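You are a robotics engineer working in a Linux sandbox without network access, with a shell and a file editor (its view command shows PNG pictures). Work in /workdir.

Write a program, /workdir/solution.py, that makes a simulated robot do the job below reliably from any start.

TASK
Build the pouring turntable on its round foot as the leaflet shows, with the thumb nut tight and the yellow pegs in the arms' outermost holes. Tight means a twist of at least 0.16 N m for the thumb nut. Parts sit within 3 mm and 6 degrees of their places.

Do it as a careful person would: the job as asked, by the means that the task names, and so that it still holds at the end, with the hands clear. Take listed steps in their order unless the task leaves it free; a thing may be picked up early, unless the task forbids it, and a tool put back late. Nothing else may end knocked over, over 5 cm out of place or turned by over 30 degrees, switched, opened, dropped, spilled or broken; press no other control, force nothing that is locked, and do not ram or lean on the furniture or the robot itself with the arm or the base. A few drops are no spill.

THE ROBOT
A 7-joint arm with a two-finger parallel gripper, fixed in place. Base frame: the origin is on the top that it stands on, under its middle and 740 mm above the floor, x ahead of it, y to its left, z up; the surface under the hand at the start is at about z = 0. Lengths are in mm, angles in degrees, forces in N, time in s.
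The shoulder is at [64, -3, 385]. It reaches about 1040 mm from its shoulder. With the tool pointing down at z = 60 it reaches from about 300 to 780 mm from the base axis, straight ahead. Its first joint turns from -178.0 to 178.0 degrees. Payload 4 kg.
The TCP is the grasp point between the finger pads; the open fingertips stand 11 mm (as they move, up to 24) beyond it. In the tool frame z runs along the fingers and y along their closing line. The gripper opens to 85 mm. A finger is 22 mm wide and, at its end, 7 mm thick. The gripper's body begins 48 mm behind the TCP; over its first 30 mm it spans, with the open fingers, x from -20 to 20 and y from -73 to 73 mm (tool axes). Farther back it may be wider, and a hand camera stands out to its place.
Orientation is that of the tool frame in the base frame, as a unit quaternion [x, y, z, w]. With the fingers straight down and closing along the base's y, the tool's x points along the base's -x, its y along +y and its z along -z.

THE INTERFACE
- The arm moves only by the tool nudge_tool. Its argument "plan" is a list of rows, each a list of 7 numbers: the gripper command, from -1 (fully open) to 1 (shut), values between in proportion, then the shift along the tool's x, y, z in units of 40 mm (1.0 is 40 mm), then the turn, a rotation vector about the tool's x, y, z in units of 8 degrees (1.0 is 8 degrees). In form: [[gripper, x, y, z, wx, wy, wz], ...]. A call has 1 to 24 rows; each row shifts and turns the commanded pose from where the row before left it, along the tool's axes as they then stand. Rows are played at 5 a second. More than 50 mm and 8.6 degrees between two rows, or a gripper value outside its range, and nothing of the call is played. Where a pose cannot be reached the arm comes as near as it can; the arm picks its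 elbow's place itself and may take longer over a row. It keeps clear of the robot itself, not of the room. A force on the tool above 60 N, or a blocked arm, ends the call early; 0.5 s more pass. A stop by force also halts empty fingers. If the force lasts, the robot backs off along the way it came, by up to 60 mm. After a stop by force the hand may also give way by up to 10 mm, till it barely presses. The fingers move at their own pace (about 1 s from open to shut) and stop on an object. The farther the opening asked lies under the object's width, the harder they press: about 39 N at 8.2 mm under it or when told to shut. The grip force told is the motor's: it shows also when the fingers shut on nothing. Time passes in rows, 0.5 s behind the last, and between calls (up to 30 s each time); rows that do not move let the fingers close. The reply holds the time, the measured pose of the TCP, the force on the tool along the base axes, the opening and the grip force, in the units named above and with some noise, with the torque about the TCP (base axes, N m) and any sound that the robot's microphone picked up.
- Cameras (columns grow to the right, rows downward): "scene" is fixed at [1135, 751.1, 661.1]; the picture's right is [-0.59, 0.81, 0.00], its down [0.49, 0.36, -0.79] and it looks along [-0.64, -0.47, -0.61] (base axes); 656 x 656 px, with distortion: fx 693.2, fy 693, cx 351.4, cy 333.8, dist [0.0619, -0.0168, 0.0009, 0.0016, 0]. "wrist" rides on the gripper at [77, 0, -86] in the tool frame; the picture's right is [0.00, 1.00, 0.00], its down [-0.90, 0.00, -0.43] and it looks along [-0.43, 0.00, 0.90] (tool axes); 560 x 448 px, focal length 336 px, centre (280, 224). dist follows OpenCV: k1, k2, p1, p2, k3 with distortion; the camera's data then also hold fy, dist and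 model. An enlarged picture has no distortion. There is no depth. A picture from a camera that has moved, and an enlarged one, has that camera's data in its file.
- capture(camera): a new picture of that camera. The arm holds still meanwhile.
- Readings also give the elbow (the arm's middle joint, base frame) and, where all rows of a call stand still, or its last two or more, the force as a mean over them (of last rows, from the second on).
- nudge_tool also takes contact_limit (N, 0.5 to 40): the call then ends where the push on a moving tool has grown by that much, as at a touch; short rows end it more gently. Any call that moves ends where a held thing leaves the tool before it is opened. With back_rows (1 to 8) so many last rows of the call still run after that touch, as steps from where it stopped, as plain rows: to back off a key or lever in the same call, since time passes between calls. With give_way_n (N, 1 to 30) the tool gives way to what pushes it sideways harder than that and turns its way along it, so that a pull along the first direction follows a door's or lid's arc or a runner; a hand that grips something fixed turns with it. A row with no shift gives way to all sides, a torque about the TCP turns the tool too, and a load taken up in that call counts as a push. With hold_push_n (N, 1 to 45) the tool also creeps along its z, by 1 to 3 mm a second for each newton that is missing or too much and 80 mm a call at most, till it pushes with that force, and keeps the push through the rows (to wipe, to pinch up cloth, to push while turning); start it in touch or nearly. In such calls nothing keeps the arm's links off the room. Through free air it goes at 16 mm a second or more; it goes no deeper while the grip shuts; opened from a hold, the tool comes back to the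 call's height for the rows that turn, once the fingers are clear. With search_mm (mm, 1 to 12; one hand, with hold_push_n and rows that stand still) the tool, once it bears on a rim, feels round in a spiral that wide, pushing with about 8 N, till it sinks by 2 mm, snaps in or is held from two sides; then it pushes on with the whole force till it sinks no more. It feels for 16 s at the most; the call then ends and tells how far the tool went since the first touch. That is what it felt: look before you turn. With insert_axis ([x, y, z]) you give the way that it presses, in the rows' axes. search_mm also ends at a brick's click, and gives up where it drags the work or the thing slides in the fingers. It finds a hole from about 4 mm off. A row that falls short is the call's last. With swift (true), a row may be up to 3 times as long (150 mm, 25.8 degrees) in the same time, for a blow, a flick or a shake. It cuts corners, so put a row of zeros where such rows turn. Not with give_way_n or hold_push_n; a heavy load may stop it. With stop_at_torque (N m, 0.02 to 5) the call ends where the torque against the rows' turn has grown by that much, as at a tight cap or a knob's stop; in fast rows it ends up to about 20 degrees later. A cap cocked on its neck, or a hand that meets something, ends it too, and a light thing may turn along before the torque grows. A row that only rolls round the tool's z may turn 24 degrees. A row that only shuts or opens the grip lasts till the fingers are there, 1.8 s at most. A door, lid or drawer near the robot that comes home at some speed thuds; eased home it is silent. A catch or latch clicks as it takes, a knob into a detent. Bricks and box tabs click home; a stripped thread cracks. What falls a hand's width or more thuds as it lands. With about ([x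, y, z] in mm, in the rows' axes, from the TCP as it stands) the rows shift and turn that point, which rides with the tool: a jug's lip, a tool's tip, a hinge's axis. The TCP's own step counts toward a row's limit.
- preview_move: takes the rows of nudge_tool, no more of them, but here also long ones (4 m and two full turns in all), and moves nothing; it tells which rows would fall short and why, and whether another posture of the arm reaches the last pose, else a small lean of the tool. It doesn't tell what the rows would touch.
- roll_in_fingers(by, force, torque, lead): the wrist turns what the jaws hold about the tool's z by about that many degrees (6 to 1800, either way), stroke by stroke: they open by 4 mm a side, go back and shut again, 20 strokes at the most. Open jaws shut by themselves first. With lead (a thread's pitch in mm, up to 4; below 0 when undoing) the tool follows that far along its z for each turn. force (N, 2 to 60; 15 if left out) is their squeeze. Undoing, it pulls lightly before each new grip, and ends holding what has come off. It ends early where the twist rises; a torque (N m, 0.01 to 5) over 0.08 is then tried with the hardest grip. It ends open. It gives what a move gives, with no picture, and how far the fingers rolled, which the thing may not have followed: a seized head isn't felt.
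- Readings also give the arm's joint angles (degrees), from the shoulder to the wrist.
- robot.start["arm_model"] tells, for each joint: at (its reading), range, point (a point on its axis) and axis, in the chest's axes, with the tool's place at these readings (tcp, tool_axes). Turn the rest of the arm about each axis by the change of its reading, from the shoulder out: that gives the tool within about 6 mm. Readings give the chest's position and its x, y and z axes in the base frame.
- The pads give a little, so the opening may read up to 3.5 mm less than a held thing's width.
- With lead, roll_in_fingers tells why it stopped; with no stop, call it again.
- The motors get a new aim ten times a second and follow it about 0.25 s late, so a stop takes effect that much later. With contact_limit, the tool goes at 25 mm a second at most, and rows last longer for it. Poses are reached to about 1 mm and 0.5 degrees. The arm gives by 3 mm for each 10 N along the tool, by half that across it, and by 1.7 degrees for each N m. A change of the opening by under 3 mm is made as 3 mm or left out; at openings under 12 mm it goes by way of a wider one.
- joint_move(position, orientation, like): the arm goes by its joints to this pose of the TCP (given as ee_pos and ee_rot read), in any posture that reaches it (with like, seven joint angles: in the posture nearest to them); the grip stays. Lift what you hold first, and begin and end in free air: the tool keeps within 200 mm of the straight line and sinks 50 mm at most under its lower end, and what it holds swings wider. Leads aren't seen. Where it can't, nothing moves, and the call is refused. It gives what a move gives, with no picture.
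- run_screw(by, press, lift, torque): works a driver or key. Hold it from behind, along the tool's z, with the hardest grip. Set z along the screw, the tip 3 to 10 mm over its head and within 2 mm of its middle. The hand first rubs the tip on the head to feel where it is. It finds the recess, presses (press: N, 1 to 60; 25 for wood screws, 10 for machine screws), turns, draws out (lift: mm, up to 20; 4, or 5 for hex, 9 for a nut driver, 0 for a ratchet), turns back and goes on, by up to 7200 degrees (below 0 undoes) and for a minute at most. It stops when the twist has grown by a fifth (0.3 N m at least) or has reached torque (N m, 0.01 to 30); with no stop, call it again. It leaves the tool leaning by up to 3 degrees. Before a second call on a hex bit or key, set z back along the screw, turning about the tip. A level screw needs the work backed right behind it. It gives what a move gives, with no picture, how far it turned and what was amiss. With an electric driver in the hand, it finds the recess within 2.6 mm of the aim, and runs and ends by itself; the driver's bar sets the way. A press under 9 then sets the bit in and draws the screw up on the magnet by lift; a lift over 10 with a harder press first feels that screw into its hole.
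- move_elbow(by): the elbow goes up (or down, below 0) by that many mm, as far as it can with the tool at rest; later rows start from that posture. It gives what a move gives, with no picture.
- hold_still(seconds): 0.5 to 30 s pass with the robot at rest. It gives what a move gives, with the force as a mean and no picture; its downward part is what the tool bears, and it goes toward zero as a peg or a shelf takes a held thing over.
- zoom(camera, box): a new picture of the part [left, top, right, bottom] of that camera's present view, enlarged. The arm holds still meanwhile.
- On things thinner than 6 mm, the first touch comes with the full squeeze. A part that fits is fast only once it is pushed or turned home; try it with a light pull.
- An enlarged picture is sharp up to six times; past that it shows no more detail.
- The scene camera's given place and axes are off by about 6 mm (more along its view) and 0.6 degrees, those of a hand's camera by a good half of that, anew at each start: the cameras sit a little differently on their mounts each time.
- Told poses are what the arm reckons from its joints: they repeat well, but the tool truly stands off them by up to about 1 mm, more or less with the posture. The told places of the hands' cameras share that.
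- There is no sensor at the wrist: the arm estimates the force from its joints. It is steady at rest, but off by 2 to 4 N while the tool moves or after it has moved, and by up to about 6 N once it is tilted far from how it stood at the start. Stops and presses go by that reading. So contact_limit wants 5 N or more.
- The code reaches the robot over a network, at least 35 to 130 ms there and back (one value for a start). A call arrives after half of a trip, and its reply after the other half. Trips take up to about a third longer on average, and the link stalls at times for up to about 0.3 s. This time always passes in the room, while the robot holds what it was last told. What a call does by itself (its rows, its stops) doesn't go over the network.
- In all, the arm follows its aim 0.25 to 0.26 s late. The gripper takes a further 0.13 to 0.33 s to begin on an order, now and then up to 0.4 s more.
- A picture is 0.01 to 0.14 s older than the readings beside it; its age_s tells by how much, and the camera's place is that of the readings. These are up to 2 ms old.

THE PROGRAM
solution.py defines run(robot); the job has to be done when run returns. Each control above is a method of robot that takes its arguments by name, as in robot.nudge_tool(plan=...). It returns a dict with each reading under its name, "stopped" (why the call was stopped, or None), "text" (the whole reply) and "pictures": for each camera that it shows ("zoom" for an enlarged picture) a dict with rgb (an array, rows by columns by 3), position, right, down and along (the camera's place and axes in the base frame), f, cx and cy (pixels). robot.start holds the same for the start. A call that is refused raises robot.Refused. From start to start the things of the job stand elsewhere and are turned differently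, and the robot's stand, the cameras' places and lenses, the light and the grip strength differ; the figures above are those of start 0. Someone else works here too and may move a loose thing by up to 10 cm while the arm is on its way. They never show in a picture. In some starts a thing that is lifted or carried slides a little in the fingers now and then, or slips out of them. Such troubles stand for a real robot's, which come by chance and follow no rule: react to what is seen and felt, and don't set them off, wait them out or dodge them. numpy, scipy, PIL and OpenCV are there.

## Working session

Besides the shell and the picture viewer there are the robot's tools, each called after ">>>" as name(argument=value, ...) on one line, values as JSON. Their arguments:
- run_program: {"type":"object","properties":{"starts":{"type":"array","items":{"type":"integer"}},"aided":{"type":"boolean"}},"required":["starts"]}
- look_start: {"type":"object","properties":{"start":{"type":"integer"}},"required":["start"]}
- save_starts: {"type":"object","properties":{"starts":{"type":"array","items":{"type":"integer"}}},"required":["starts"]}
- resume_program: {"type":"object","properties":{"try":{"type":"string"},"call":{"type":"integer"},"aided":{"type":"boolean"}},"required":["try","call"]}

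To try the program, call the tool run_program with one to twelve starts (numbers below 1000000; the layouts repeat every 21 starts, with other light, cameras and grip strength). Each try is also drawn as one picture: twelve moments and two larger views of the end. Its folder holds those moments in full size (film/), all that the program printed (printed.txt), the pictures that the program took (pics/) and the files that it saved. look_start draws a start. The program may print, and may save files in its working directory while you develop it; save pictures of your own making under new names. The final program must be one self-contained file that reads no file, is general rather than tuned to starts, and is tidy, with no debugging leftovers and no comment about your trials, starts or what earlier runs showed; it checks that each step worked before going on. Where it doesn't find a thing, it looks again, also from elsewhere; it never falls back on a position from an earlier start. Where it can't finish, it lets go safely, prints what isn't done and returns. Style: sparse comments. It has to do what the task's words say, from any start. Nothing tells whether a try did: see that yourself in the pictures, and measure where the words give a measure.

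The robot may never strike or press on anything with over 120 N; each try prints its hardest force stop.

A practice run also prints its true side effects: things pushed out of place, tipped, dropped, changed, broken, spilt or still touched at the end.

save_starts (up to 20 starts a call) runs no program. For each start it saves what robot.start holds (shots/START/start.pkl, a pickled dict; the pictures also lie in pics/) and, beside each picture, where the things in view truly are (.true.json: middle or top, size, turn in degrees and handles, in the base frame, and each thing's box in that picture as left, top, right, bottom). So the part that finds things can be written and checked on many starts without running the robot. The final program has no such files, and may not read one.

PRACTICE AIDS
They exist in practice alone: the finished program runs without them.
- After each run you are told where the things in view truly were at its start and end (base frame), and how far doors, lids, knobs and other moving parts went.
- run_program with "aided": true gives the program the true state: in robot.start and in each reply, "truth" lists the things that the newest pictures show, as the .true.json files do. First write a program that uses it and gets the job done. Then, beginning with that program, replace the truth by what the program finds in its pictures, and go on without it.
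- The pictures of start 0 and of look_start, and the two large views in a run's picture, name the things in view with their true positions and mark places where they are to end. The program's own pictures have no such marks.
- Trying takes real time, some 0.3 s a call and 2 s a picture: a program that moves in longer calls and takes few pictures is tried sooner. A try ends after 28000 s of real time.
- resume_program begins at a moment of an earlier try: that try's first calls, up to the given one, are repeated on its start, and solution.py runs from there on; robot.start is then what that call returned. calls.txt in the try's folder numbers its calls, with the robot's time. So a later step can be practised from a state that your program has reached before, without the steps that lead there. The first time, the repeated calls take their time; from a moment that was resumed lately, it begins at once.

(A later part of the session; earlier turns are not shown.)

```bash
cd /workdir; grep -n -B7 -A3 "passed its limit at 99" runs/023_start0/log.txt | cut -c1-230 | head -24; grep -E '^\*|PRINT' runs/023_start0/log.txt | grep -A14 'DROP hub 2' | grep fallen | cut -c1-200; echo; grep -E '^\*|PRINT' runs/023_start1/log.txt | grep -v 'down\|calib\|placed\|==== \|\* held\|\* flat' | cut -c1-215 | head -32
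```

```text
503-  >> t 481.5 [567.4, 73.5, 174.6] yaw 8 F [1.5, -2.4, 0.6] w 84.7 j [4, 42, -6, 90, 6, 47, -4] 
504-  [v87 t=481.5 real=505 off=[0.88 0.19 0.2 ] noise=0.045 light=143]
505-  >> t 484.3 [499.4, 159.9, 175.0] yaw 68 F [1.8, -0.8, 0.4] w 84.7 j [5, 40, -22, 99, 20, 44, 31] 
506-  [v88 t=484.3 real=507 off=[0.86 0.64 0.26] noise=0.048 light=139]
507-* fallen thrust bearing v [87, 88] middle [457.8  59.2  17. ] tilt 90 toward 4 low -0.7 score 0.79 [0.83 0.75]
508-  >> t 491.4 [452.8, 157.0, 174.4] yaw -80 F [-0.1, -1.9, 0.5] w 20.9 j [79, 66, 63, 95, -18, 61, -99] 
509-  >> t 493.7 [457.1, 123.2, 70.0] yaw -85 F [-12.7, 33.5, 42.5] w 20.9 j [71, 73, 55, 97, -26, 49, -99] 
510:  >> t 494.6 [457.0, 121.5, 69.3] yaw -85 F [-1.1, -2.7, 1.0] w 20.9 j [71, 72, 54, 98, -26, 48, -99] !! ['stops so far: 1, the hardest at 99 N', 'stopped in row 2: the force on the tool passed its limit at 99 N (the readings 
511-  >> t 495.3 [457.4, 123.2, 70.1] yaw -85 F [0.7, -2.2, 0.0] w 20.9 j [71, 73, 55, 97, -26, 49, -100] !! ['stops so far: 1, the hardest at 99 N']
512-  >> t 496.8 [451.2, 159.9, 118.1] yaw -87 F [-0.7, -2.9, -0.2] w 20.9 j [76, 74, 59, 89, -20, 65, -107] !! ['stops so far: 1, the hardest at 99 N']
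513:PRINT thrust bearing: the hand did not get there (stopped in row 2: the force on the tool passed its limit at 99 N (the readings are from after the stop); the commanded pose is now the measured one)
514-  >> t 497.5 [451.3, 159.9, 118.3] yaw -86 F [0.9, -3.7, 0.1] w 20.9 j [76, 74, 59, 89, -20, 65, -106] !! ['stops so far: 1, the hardest at 99 N']
515-  >> t 498.7 [451.1, 160.6, 175.3] yaw -86 F [-0.9, -2.7, -0.3] w 20.9 j [77, 68, 62, 89, -17, 68, -105] !! ['stops so far: 1, the hardest at 99 N']
516-  >> t 500.4 [451.1, 160.6, 175.0] yaw -86 F [-0.7, -3.0, 0.0] w 85.2 j [77, 68, 62, 89, -17, 68, -105] !! ['stops so far: 1, the hardest at 99 N']
* fallen hub v [172, 173] middle [440.8 188.5  34.4] tilt 58 toward 175 low 7.9 score 0.18 [0.29 0.27]
* fallen hub v [175, 176] middle [448.5 193.2  30.1] tilt 68 toward -119 low 5.0 score 0.19 [0.34 0.25]
* fallen hub v [178, 179] middle [373.8  48.7  13.1] tilt 115 toward 89 low -4.5 score 0.38 [0.3  0.45]
* fallen hub v [184, 185] middle [437.  191.5  10.5] tilt 74 toward -65 low -13.6 score 0.13 [0.21 0.3 ]
* fallen hub v [187, 188] middle [374.4  49.2  15.5] tilt 107 toward 87 low -1.0 score 0.78 [0.79 0.76]

* picked brass spacer 22.8 [ 0.7  -0.56 -0.6 ] lean 0.0 bend 20.3 part [197.4 422.3  20.9] room 93.5 held lean 0
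* picked thrust bearing 35.2 [-0.33  0.06  0.2 ] lean 0.0 bend 10.1 part [200.4 352.2  19.9] room 50.9 held lean 0
* picked hub 18.0 [ 0.46  0.68 -0.18] lean 6.5 bend 9.3 part [204.  262.6  45.8] room 50.4 held lean 6
* DROP hub 0 row 6 of 8 from [446. 238. 175.] axis [452. 271.] truth [([527.0, 187.0, 16.0], -128.0, 107)] next v 22 t 103.8
* any [([530.0, 187.0, 13.0], 0.56), ([479.0, 255.0, 13.0], 0.41), ([434.0, 252.0, 13.0], 0.38), ([504.0, 190.0, 13.0], 0.33), ([520.0, 175.0, 13.0], 0.33), ([544.0, 158.0, 13.0], 0.32)]
* fallen hub v [25, 26] middle [528.3 186.9  14.8] tilt 105 toward 98 low -2.0 score 0.58 [0.6  0.56]
PRINT hub: the hand did not get there (out of reach)
* any [([530.0, 187.0, 13.0], 0.55), ([479.0, 255.0, 13.0], 0.42), ([522.0, 185.0, 28.0], 0.35), ([435.0, 252.0, 13.0], 0.34), ([544.0, 158.0, 13.0], 0.33), ([504.0, 190.0, 13.0], 0.32)]
* fallen hub v [30, 31] middle [525.9 186.   14.9] tilt 107 toward 108 low -1.5 score 0.41 [0.44 0.38]
* fallen hub v [33, 34] middle [453.1 275.7  25.5] tilt 81 toward -110 low 3.0 score 0.21 [0.39 0.31]
* fallen hub v [36, 37] middle [451.6 263.1  33. ] tilt 55 toward -101 low 6.3 score 0.23 [0.33 0.35]
* any [([532.0, 172.0, 13.0], 0.53), ([528.0, 190.0, 13.0], 0.51), ([738.0, 261.0, 28.0], 0.44), ([534.0, 193.0, 28.0], 0.43), ([354.0, 528.0, 13.0], 0.39), ([421.0, 266.0, 13.0], 0.39)]
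* fallen hub v [42, 43] middle [527.9 186.5  14.7] tilt 107 toward 100 low -1.8 score 0.75 [0.85 0.65]
PRINT hub: the hand did not get there (stopped in row 3: the force on the tool changed by as much as was asked; the commanded pose now lies on the row's line, as far along as the tool got)
* any [([545.0, 178.0, 13.0], 0.65), ([542.0, 181.0, 28.0], 0.42), ([479.0, 255.0, 13.0], 0.4), ([434.0, 251.0, 13.0], 0.37), ([576.0, 155.0, 13.0], 0.36), ([547.0, 194.0, 13.0], 0.35)]
* fallen hub v [47, 48] middle [543.9 178.5  13.8] tilt 114 toward 142 low -1.5 score 0.83 [0.92 0.74]
* picked hub 18.0 [0.1  0.33 0.2 ] lean 33.0 bend 5.6 part [530.4 188.8   6.3] room 6.6 held lean 81
* picked hub 18.0 [-0.31 -0.8   0.43] lean 0.0 bend 21.3 part [181.5 421.5  46. ] room 157.1 held lean 0
* RESULT hub 0 True t 432.2
* DROP hub 1 row 6 of 8 from [445. 234. 175.] axis [452. 271.] truth [([522.0, 128.0, 18.0], 154.0, 0)] next v 52 t 442.6
* any [([525.0, 137.0, 28.0], 0.72), ([522.0, 125.0, 13.0], 0.64), ([479.0, 255.0, 13.0], 0.43), ([528.0, 139.0, 13.0], 0.4), ([512.0, 137.0, 13.0], 0.38), ([434.0, 252.0, 13.0], 0.37)]
* picked hub 18.0 [-0.5   0.07 -0.1 ] lean 0.0 bend 26.3 part [522.3 128.3  36.9] room 7.5 held lean 0
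* RESULT hub 1 True t 492.5
* DROP hub 2 row 4 of 8 from [376. 242. 175.] axis [452. 271.] truth [([106.0, 68.0, 15.0], 87.0, 111)] next v 57 t 503.8
* any [([479.0, 255.0, 13.0], 0.42), ([434.0, 252.0, 13.0], 0.37), ([114.0, 60.0, 13.0], 0.29), ([85.0, 272.0, 28.0], 0.24), ([29.0, 401.0, 13.0], 0.2), ([110.0, 78.0, 13.0], 0.2)]
* fallen hub v [60, 61] middle [458.8 268.6  32.1] tilt 56 toward -25 low 5.5 score 0.24 [0.32 0.36]
* fallen hub v [63, 64] middle [453.7 265.5  30.1] tilt 53 toward -82 low 3.2 score 0.23 [0.34 0.38]
PRINT hub: the hand did not get there (out of reach)
* any [([479.0, 255.0, 13.0], 0.47), ([435.0, 252.0, 13.0], 0.39), ([110.0, 61.0, 13.0], 0.32), ([83.0, 272.0, 28.0], 0.25), ([29.0, 401.0, 13.0], 0.22), ([125.0, 78.0, 13.0], 0.21)]
* fallen hub v [68, 69] middle [457.2 276.9  24.4] tilt 81 toward -94 low 2.0 score 0.27 [0.4  0.28]
* fallen hub v [71, 72] middle [457.8 265.7  31.7] tilt 52 toward -32 low 4.8 score 0.25 [0.23 0.41]
PRINT hub: the hand did not get there (out of reach)
```

```bash
cd /workdir; grep -E '^\*|PRINT' runs/023_start3/log.txt | grep -v '\* down\|calib\|placed\|==== \|\* held\|\* flat\|shank' | cut -c1-200 | sed -n '8,62p'; grep -B3 -m1 "no way there" runs/023_start3/log.txt | cut -c1-200
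```

```text
* picked long arm 32.8 [ 0.56 -0.41  0.17] lean 7.0 bend 65.4 part [758.1 319.7  21. ] room 4.5 held lean 7
* picked steel washer 30.0 [ 0.26 -0.    0.09] lean 0.0 bend 17.0 part [175.4 406.   20.1] room 138.9 held lean 0
* DROP steel washer 0 row 4 of 8 from [336. 288. 175.] axis [479. 217.] truth [([350.0, 289.0, 2.0], 150.0, 0)] next v 53 t 267.8
* picked steel washer 29.5 [ 0.63  0.61 -0.72] lean 0.0 bend 13.6 part [350.4 287.8   2.9] room 6.6 held lean 0
* RESULT steel washer 0 True t 286.7
* DROP steel washer 1 row 5 of 9 from [368. 265. 175.] axis [479. 217.] truth [([379.0, 254.0, 88.0], 92.0, 0)] next v 58 t 297.5
* picked steel washer 0.0 [ 0.96 -0.35 -0.18] lean 0.0 bend 25.3 part [378.6 253.3  90.1] room 5.6 held lean 0
PRINT steel washer: the fingers missed the steel washer
* picked steel washer 0.0 [ 0.26 -0.15 -0.85] lean 22.0 bend 55.8 part [380.9 253.3  90. ] room 5.5 held lean 22
PRINT steel washer: the fingers missed the steel washer
* picked steel washer 0.0 [ 0.02 -0.5  -0.2 ] lean 44.0 bend 86.6 part [379.4 253.4  90.1] room 5.6 held lean 44
PRINT steel washer: the fingers missed the steel washer
* picked steel washer 0.0 [ 0.03 -0.41 -0.53] lean 0.0 bend 25.0 part [378.3 250.4  90. ] room 5.5 held lean 0
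PRINT steel washer: the fingers missed the steel washer
* picked steel washer 0.0 [-0.14 -0.7  -0.31] lean 22.0 bend 55.2 part [376.8 250.8  90. ] room 5.5 held lean 22
PRINT steel washer: the fingers missed the steel washer
* picked steel washer 0.0 [-0.16 -0.04 -0.27] lean 44.0 bend 85.9 part [376.3 250.6  89.9] room 5.5 held lean 44
PRINT steel washer: the fingers missed the steel washer
* picked steel washer 0.0 [-0.13 -0.23 -0.06] lean 0.0 bend 24.5 part [374.1 249.1  90. ] room 5.6 held lean 0
PRINT steel washer: the fingers missed the steel washer
* picked steel washer 0.0 [ 0.12 -0.01 -0.13] lean 22.0 bend 54.9 part [374.8 249.6  90. ] room 5.5 held lean 22
PRINT steel washer: the fingers missed the steel washer
* picked steel washer 28.8 [-0.12 -0.23 -0.32] lean 44.0 bend 85.7 part [374.9 250.3  90. ] room 5.5 held lean 44
* set down steel washer [ 0.01  0.27 -3.66] [261.  388.1  11.9] tilt 15 lean 29
* picked steel washer 29.5 [ 0.34 -0.5  -1.05] lean 0.0 bend 19.0 part [261.5 387.2  11.7] room 63.8 held lean 0
* RESULT steel washer 1 True t 562.6
* DROP steel washer 2 row 2 of 6 from [272. 335. 175.] axis [479. 217.] truth [([275.0, 332.0, 11.0], -160.0, 0)] next v 97 t 572.0
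* picked steel washer 28.5 [ 0.74  0.42 -0.9 ] lean 0.0 bend 12.4 part [273.9 330.9  11.6] room 32.7 held lean 0
* RESULT steel washer 2 True t 590.8
* DROP steel washer 3 row 0 of 4 from [208. 383. 175.] axis [479. 217.] truth [([213.0, 383.0, 11.0], -152.0, 0)] next v 102 t 600.0
PRINT steel washer: the fingers met something beside the steel washer
* picked steel washer 30.0 [-0.93  1.1  -0.92] lean 0.0 bend 15.2 part [212.8 382.4  11.6] room 66.7 held lean 0
* RESULT steel washer 3 True t 651.9
* picked thumb nut 30.0 [-0.11  0.03 -0.22] lean 0.0 bend 14.4 part [ 90.6 404.   23. ] room 139.7 held lean 0
* DROP thumb nut 0 row 2 of 6 from [192. 347. 175.] axis [478. 217.] truth [([238.0, 312.0, 16.0], 162.0, 0)] next v 117 t 674.4
* any [([238.0, 309.0, 13.0], 0.57), ([238.0, 310.0, 16.0], 0.53), ([527.0, 294.0, 97.0], 0.47), ([524.0, 285.0, 74.0], 0.46), ([540.0, 172.0, 13.0], 0.38), ([395.0, 215.0, 74.0], 0.38)]
* fallen thumb nut v [120, 121] middle [238.  310.8  16.9] tilt 2 toward -109 low 9.6 score 0.76 [0.72 0.8 ]
* picked thumb nut 29.2 [ 0.33  0.44 -0.1 ] lean 1.5 bend 9.7 part [237.4 310.7  23. ] room 56.7 held lean 1
* RESULT thumb nut 0 True t 718.7
* DROP thumb nut 1 row 0 of 4 from [125. 385. 175.] axis [478. 217.] truth [([141.0, 357.0, 16.0], 178.0, 0)] next v 124 t 729.6
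* fallen thumb nut v [127, 128] middle [141.7 355.4  17.3] tilt 1 toward -157 low 10.1 score 0.78 [0.82 0.75]
* picked thumb nut 29.2 [-0.07  0.46  0.39] lean 1.0 bend 9.8 part [140.8 355.2  23. ] room 87.5 held lean 1
* RESULT thumb nut 1 True t 761.6
* DROP thumb nut 2 row 9 of 12 from [430. 214. 175.] axis [478. 217.] truth [([341.0, 161.0, 7.0], 12.0, 180)] next v 131 t 772.6
* fallen thumb nut v [134, 135] middle [340.2 160.2   7.8] tilt 179 toward 29 low 0.6 score 0.75 [0.81 0.7 ]
* picked thumb nut 29.2 [ 0.27 -0.24  0.92] lean 55.0 bend 7.0 part [340.4 160.3   0.8] room 9.4 held lean 126
PRINT thumb nut: it found no way there; nothing moved
PRINT thumb nut: it found no way there; nothing moved
PRINT thumb nut: it found no way there; nothing moved
PRINT thumb nut: it found no way there; nothing moved
PRINT thumb nut: it found no way there; nothing moved
PRINT thumb nut: it found no way there; nothing moved
PRINT thumb nut: it found no way there; nothing moved
PRINT thumb nut: it found no way there; nothing moved
PRINT thumb nut: it found no way there; nothing moved
  >> t 806.4 [247.2, 216.1, 92.6] yaw -31 F [2.7, 0.3, -1.2] w 29.2 j [104, 62, 12, 123, -131, -43, 4] 
  >> t 808.2 [247.8, 215.3, 176.1] yaw -31 F [1.5, -0.1, -1.2] w 29.2 j [102, 48, 10, 126, -133, -52, 12] 
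  >> t 809.3 [276.6, 248.3, 260.8] yaw -31 F [2.1, 0.1, -1.2] w 29.2 j [98, 36, 11, 119, -135, -64, 27] 
PRINT thumb nut: it found no way there; nothing moved
```

```bash
cd /workdir; grep -H "left the tool\|left the fingers" runs/*/printed.txt | sed -E 's/runs\/([0-9]+)_start([0-9]+)\/printed.txt:([a-z ]+):.*/\2 \3 \1/' | sort -n | awk '{r=$NF; $NF=""; a[$0]=a[$0]" "r} END{for(k in a) print k, a[k]}' | sort -n; awk '/DROP steel washer 1/{f=1} f&&/>>|picked/{print; n++} n>16{exit}' runs/023_start3/log.txt | cut -c1-190 | tail -9; grep -B2 -m1 "PRINT hub: the hand did not get there (out of reach" runs/023_start1/log.txt | cut -c1-330;  grep -B3 -m1 "PRINT thrust bearing: the hand did not get there (out of reach" runs/023_start0/log.txt | cut -c1-330
```

```text
0 brass spacer   021
0 short arm   012
1 brass spacer   022
1 peg   013
3 thrust bearing   023
5 long arm   016
5 steel washer   013
7 steel washer   013
11 thrust bearing   019
15 drip guard   012
15 hub   013
15 steel washer   012
16 long arm   019
19 brass spacer   020
26 thrust bearing   020
  >> t 316.9 [379.6, 253.0, 111.4] yaw 73 F [-0.2, -2.0, 0.1] w 0.0 j [39, 40, 1, 114, -2, 25, 37] 
* picked steel washer 0.0 [ 0.96 -0.35 -0.18] lean 0.0 bend 25.3 part [378.6 253.3  90.1] room 5.6 held lean 0
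  >> t 318.5 [379.6, 253.0, 111.3] yaw 73 F [-0.2, -2.0, 0.0] w 40.0 j [39, 40, 1, 114, -2, 25, 37] 
  >> t 319.4 [378.9, 252.8, 141.5] yaw 73 F [-0.8, -0.5, 0.3] w 40.0 j [41, 36, 3, 113, -4, 29, 39] 
  >> t 320.2 [379.0, 252.7, 141.3] yaw 73 F [-0.8, -0.4, 0.3] w 40.0 j [41, 36, 3, 113, -4, 29, 39] 
  >> t 321.1 [379.4, 253.8, 174.9] yaw 73 F [1.5, 0.2, -0.1] w 40.0 j [41, 32, 4, 112, -4, 35, 39] 
  >> t 323.7 [560.1, 321.0, 324.8] yaw 90 F [0.4, -0.5, 0.6] w 85.2 j [32, 42, 0, 58, 0, 78, 57] 
  >> t 326.8 [229.6, 339.0, 324.9] yaw 90 F [1.1, -2.7, -1.5] w 85.2 j [58, 15, -6, 104, 2, 60, 24] 
  >> t 331.6 [381.9, 250.8, 156.6] yaw 8 F [1.5, -0.4, -1.3] w 60.5 j [47, 35, 14, 113, -14, 33, -15] 
* fallen hub v [25, 26] middle [528.3 186.9  14.8] tilt 105 toward 98 low -2.0 score 0.58 [0.6  0.56]
  >> t 163.3 [582.8, 217.9, 142.4] yaw -99 F [2.6, -1.0, 1.9] w 28.4 j [24, 83, 4, 10, 0, 117, -127] !! ['out of reach, approached as far as the arm can: row 22 (row 22: joint 6 at its end (1 is at the shoulder); short by 13.0 mm and 0.0 degrees)']
PRINT hub: the hand did not get there (out of reach)
  >> t 260.7 [298.9, -22.1, 174.6] yaw 11 F [-0.2, 0.0, 2.0] w 84.7 j [-9, 19, -4, 141, 4, 18, 12] 
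  [v47 t=260.7 real=286 off=[1.15 0.34 0.25] noise=0.048 light=154]
  >> t 262.9 [275.2, 6.2, 174.2] yaw 32 F [0.4, -1.8, 1.9] w 84.7 j [-39, 28, -53, 144, 53, 28, -29] !! ['out of reach, approached as far as the arm can: row 3 (row 3: joint 4 at its end (1 is at the shoulder); short by 5.0 mm and 2.0 degrees)']
PRINT thrust bearing: the hand did not get there (out of reach)
```

```bash
cd /workdir; awk '/DROP steel washer 1/{f=1} f&&/>>|picked|fit v/{print; n++} /picked/&&f{exit}' runs/023_start3/log.txt | cut -c1-200 | tail -8; echo; awk '/DROP steel washer 0/{f=1} f&&/>>|picked/{print; n++} /picked/&&f{exit}' runs/023_start3/log.txt | cut -c1-200 | tail -4; echo; grep -B4 "met something beside the steel" runs/023_start3/log.txt | cut -c1-200; grep -B5 "met something beside the thr" runs/023_start2/log.txt | cut -c1-200; grep -E '^\*|PRINT' runs/023_start2/log.txt | grep 'DROP\|fallen\|picked\|PRINT' | cut -c1-180
```

```text
    fit v61 steel washer: [378.66 253.41  90.18] yaw 0.0 tilt 0.0 score 0.99 [1.   1.   0.98]
    fit v61 steel washer: [378.64 253.35  90.06] yaw -0.0 tilt 0.0 score 0.98 [1.   1.   0.95]
  >> t 311.1 [378.0, 253.5, 141.9] yaw 73 F [-0.3, -0.2, -0.4] w 40.5 j [40, 36, 2, 113, -2, 29, 37] 
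  >> t 312.6 [379.4, 253.1, 118.9] yaw 73 F [0.1, -0.7, 0.5] w 40.5 j [39, 39, 2, 114, -3, 26, 37] 
  >> t 314.3 [379.4, 252.9, 105.4] yaw 73 F [-0.3, -1.6, 2.0] w 40.5 j [39, 41, 1, 114, -3, 24, 37] 
  >> t 315.3 [379.6, 253.0, 111.4] yaw 73 F [0.1, -1.9, -0.1] w 40.5 j [39, 40, 1, 114, -2, 25, 37] 
  >> t 316.9 [379.6, 253.0, 111.4] yaw 73 F [-0.2, -2.0, 0.1] w 0.0 j [39, 40, 1, 114, -2, 25, 37] 
* picked steel washer 0.0 [ 0.96 -0.35 -0.18] lean 0.0 bend 25.3 part [378.6 253.3  90.1] room 5.6 held lean 0

  >> t 282.1 [350.6, 287.9, 32.2] yaw 105 F [0.7, -0.9, -0.6] w 40.5 j [44, 51, 0, 113, 0, 14, 60] 
  >> t 283.9 [351.0, 288.1, 22.5] yaw 105 F [0.4, 0.0, 0.3] w 40.5 j [44, 53, 0, 113, 0, 13, 60] !! ["stopped in row 6: the force on the tool changed by as much as was asked; the commanded pose now li
  >> t 285.3 [351.0, 288.4, 23.9] yaw 105 F [0.1, -1.5, 3.8] w 29.5 j [44, 52, 0, 113, 0, 13, 60] 
* picked steel washer 29.5 [ 0.63  0.61 -0.72] lean 0.0 bend 13.6 part [350.4 287.8   2.9] room 6.6 held lean 0

  >> t 614.3 [212.3, 382.9, 40.9] yaw 68 F [1.0, -0.3, -1.0] w 40.5 j [58, 51, -13, 112, 34, 19, -31] 
  >> t 615.5 [212.6, 382.7, 39.0] yaw 68 F [0.9, -0.6, 0.2] w 40.5 j [58, 52, -13, 112, 34, 19, -31] !! ["stopped in row 3: the force on the tool changed by as much as was asked; the commanded pose no
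  >> t 616.3 [212.7, 382.9, 39.0] yaw 68 F [0.9, -0.6, -0.2] w 40.5 j [58, 52, -13, 112, 34, 19, -31] 
  >> t 617.3 [212.5, 382.4, 64.2] yaw 68 F [0.3, -0.4, -1.3] w 40.5 j [57, 48, -16, 113, 32, 22, -30] 
PRINT steel washer: the fingers met something beside the steel washer
  >> t 256.9 [282.6, 301.3, 55.7] yaw 54 F [-0.4, -0.2, -1.5] w 46.4 j [50, 47, -3, 120, 10, 13, -10] 
  >> t 258.4 [282.3, 300.3, 32.3] yaw 54 F [-0.2, 0.3, 0.0] w 46.4 j [51, 50, -2, 120, 11, 9, -10] 
  >> t 259.5 [282.3, 300.5, 30.2] yaw 54 F [0.1, 0.1, 0.5] w 46.4 j [51, 51, -2, 120, 11, 9, -10] !! ["stopped in row 3: the force on the tool changed by as much as was asked; the commanded pose now l
  >> t 260.3 [282.3, 300.5, 30.2] yaw 54 F [0.2, 0.4, 0.3] w 46.4 j [51, 51, -2, 120, 11, 9, -10] 
  >> t 261.2 [282.4, 300.4, 55.1] yaw 54 F [0.4, -0.1, -0.3] w 46.4 j [50, 47, -3, 120, 10, 12, -10] 
PRINT thrust bearing: the fingers met something beside the thrust bearing
* picked brass spacer 22.7 [ 0.47  0.32 -0.35] lean 0.0 bend 19.5 part [229.2 404.8  20.9] room 76.0 held lean 0
* DROP brass spacer 0 row 1 of 5 from [286. 349. 175.] axis [409. 261.] truth [([308.0, 327.0, 6.0], 176.0, 0)] next v 10 t 42.3
* picked brass spacer 24.0 [ 0.36  0.07 -0.  ] lean 0.0 bend 14.0 part [307.5 326.8  11.9] room 12.7 held lean 0
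* DROP brass spacer 1 row 4 of 7 from [372. 266. 175.] axis [409. 261.] truth [([202.0, 101.0, 6.0], 37.0, 180)] next v 15 t 69.8
* picked brass spacer 24.0 [0.4  0.42 1.37] lean 17.5 bend -7.2 part [202.3 100.4  12. ] room -3.5 held lean 18
* DROP brass spacer 2 row 0 of 4 from [258. 378. 175.] axis [409. 261.] truth [([310.0, 328.0, 6.0], 4.0, 180)] next v 20 t 107.8
* picked brass spacer 23.5 [0.05 0.13 0.39] lean 0.0 bend 14.3 part [309.8 327.6  11.9] room 12.7 held lean 0
* DROP brass spacer 3 row 3 of 7 from [343. 294. 175.] axis [409. 261.] truth [([292.0, 307.0, 6.0], 79.0, 0)] next v 25 t 141.3
* picked brass spacer 23.5 [ 0.21 -0.56  0.22] lean 0.0 bend 9.9 part [292.  306.8  11.9] room 13.3 held lean 0
* DROP brass spacer 4 row 5 of 7 from [400. 238. 175.] axis [409. 261.] truth [([413.0, 196.0, 19.0], 100.0, 9)] next v 30 t 169.1
* fallen brass spacer v [33, 34] middle [412.9 196.5  19.2] tilt 10 toward -101 low 11.5 score 0.79 [0.8  0.78]
* picked brass spacer 24.0 [ 0.15  0.08 -0.62] lean 10.3 bend 2.9 part [412.7 195.4  25.1] room 3.5 held lean 0
* picked thrust bearing 34.3 [-0.25 -0.35 -0.  ] lean 0.5 bend 9.8 part [220.6 335.1  19.9] room 50.4 held lean 1
* DROP thrust bearing 0 row 1 of 5 from [279. 301. 175.] axis [409. 261.] truth [([282.0, 301.0, 6.0], -6.0, 180)] next v 42 t 231.1
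* fallen thrust bearing v [45, 46] middle [283.  301.4   5.2] tilt 3 toward -165 low -0.9 score 0.75 [0.8  0.71]
PRINT thrust bearing: the fingers met something beside the thrust bearing
* fallen thrust bearing v [51, 52] middle [282.7 301.9   4.5] tilt 6 toward -24 low -2.7 score 0.64 [0.61 0.67]
* picked thrust bearing 35.9 [ 0.04  0.59 -0.24] lean 6.2 bend 11.2 part [283.3 301.6  10. ] room 22.9 held lean 0
* DROP thrust bearing 1 row 4 of 7 from [368. 249. 175.] axis [409. 261.] truth [([379.0, 212.0, 20.0], -38.0, 171)] next v 54 t 310.3
* fallen thrust bearing v [57, 58] middle [379.3 212.5  20. ] tilt 9 toward -120 low 12.0 score 0.87 [0.92 0.83]
* picked thrust bearing 35.6 [ 0.29 -0.29 -0.2 ] lean 0.0 bend 11.5 part [378.9 211.8  25.4] room 4.0 held lean 9
* DROP thrust bearing 2 row 0 of 4 from [251. 318. 175.] axis [409. 261.] truth [([276.0, 310.0, 11.0], -67.0, 162)] next v 60 t 349.7
* fallen thrust bearing v [63, 64] middle [276.1 310.9   9.8] tilt 17 toward -8 low -0.4 score 0.84 [0.85 0.84]
* picked thrust bearing 35.6 [-0.26  0.22  0.32] lean 16.8 bend 26.3 part [277.7 310.7  15. ] room 30.6 held lean 0
* DROP thrust bearing 3 row 0 of 4 from [250. 318. 175.] axis [409. 261.] truth [([296.0, 293.0, 6.0], -48.0, 0)] next v 66 t 395.5
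* picked thrust bearing 35.1 [-0.51 -0.17 -0.55] lean 0.5 bend 9.3 part [295.8 292.6  10.9] room 4.2 held lean 1
* DROP thrust bearing 4 row 6 of 7 from [398. 233. 143.] axis [409. 261.] truth [([427.0, 226.0, 23.0], -25.0, 171)] next v 71 t 424.2
* fallen thrust bearing v [74, 75] middle [427.1 225.8  22.8] tilt 9 toward -64 low 15.0 score 0.73 [0.74 0.71]
* picked thrust bearing 34.3 [-0.41 -0.15  0.24] lean 8.6 bend 18.5 part [427.5 225.1  28.3] room 7.0 held lean 0
```

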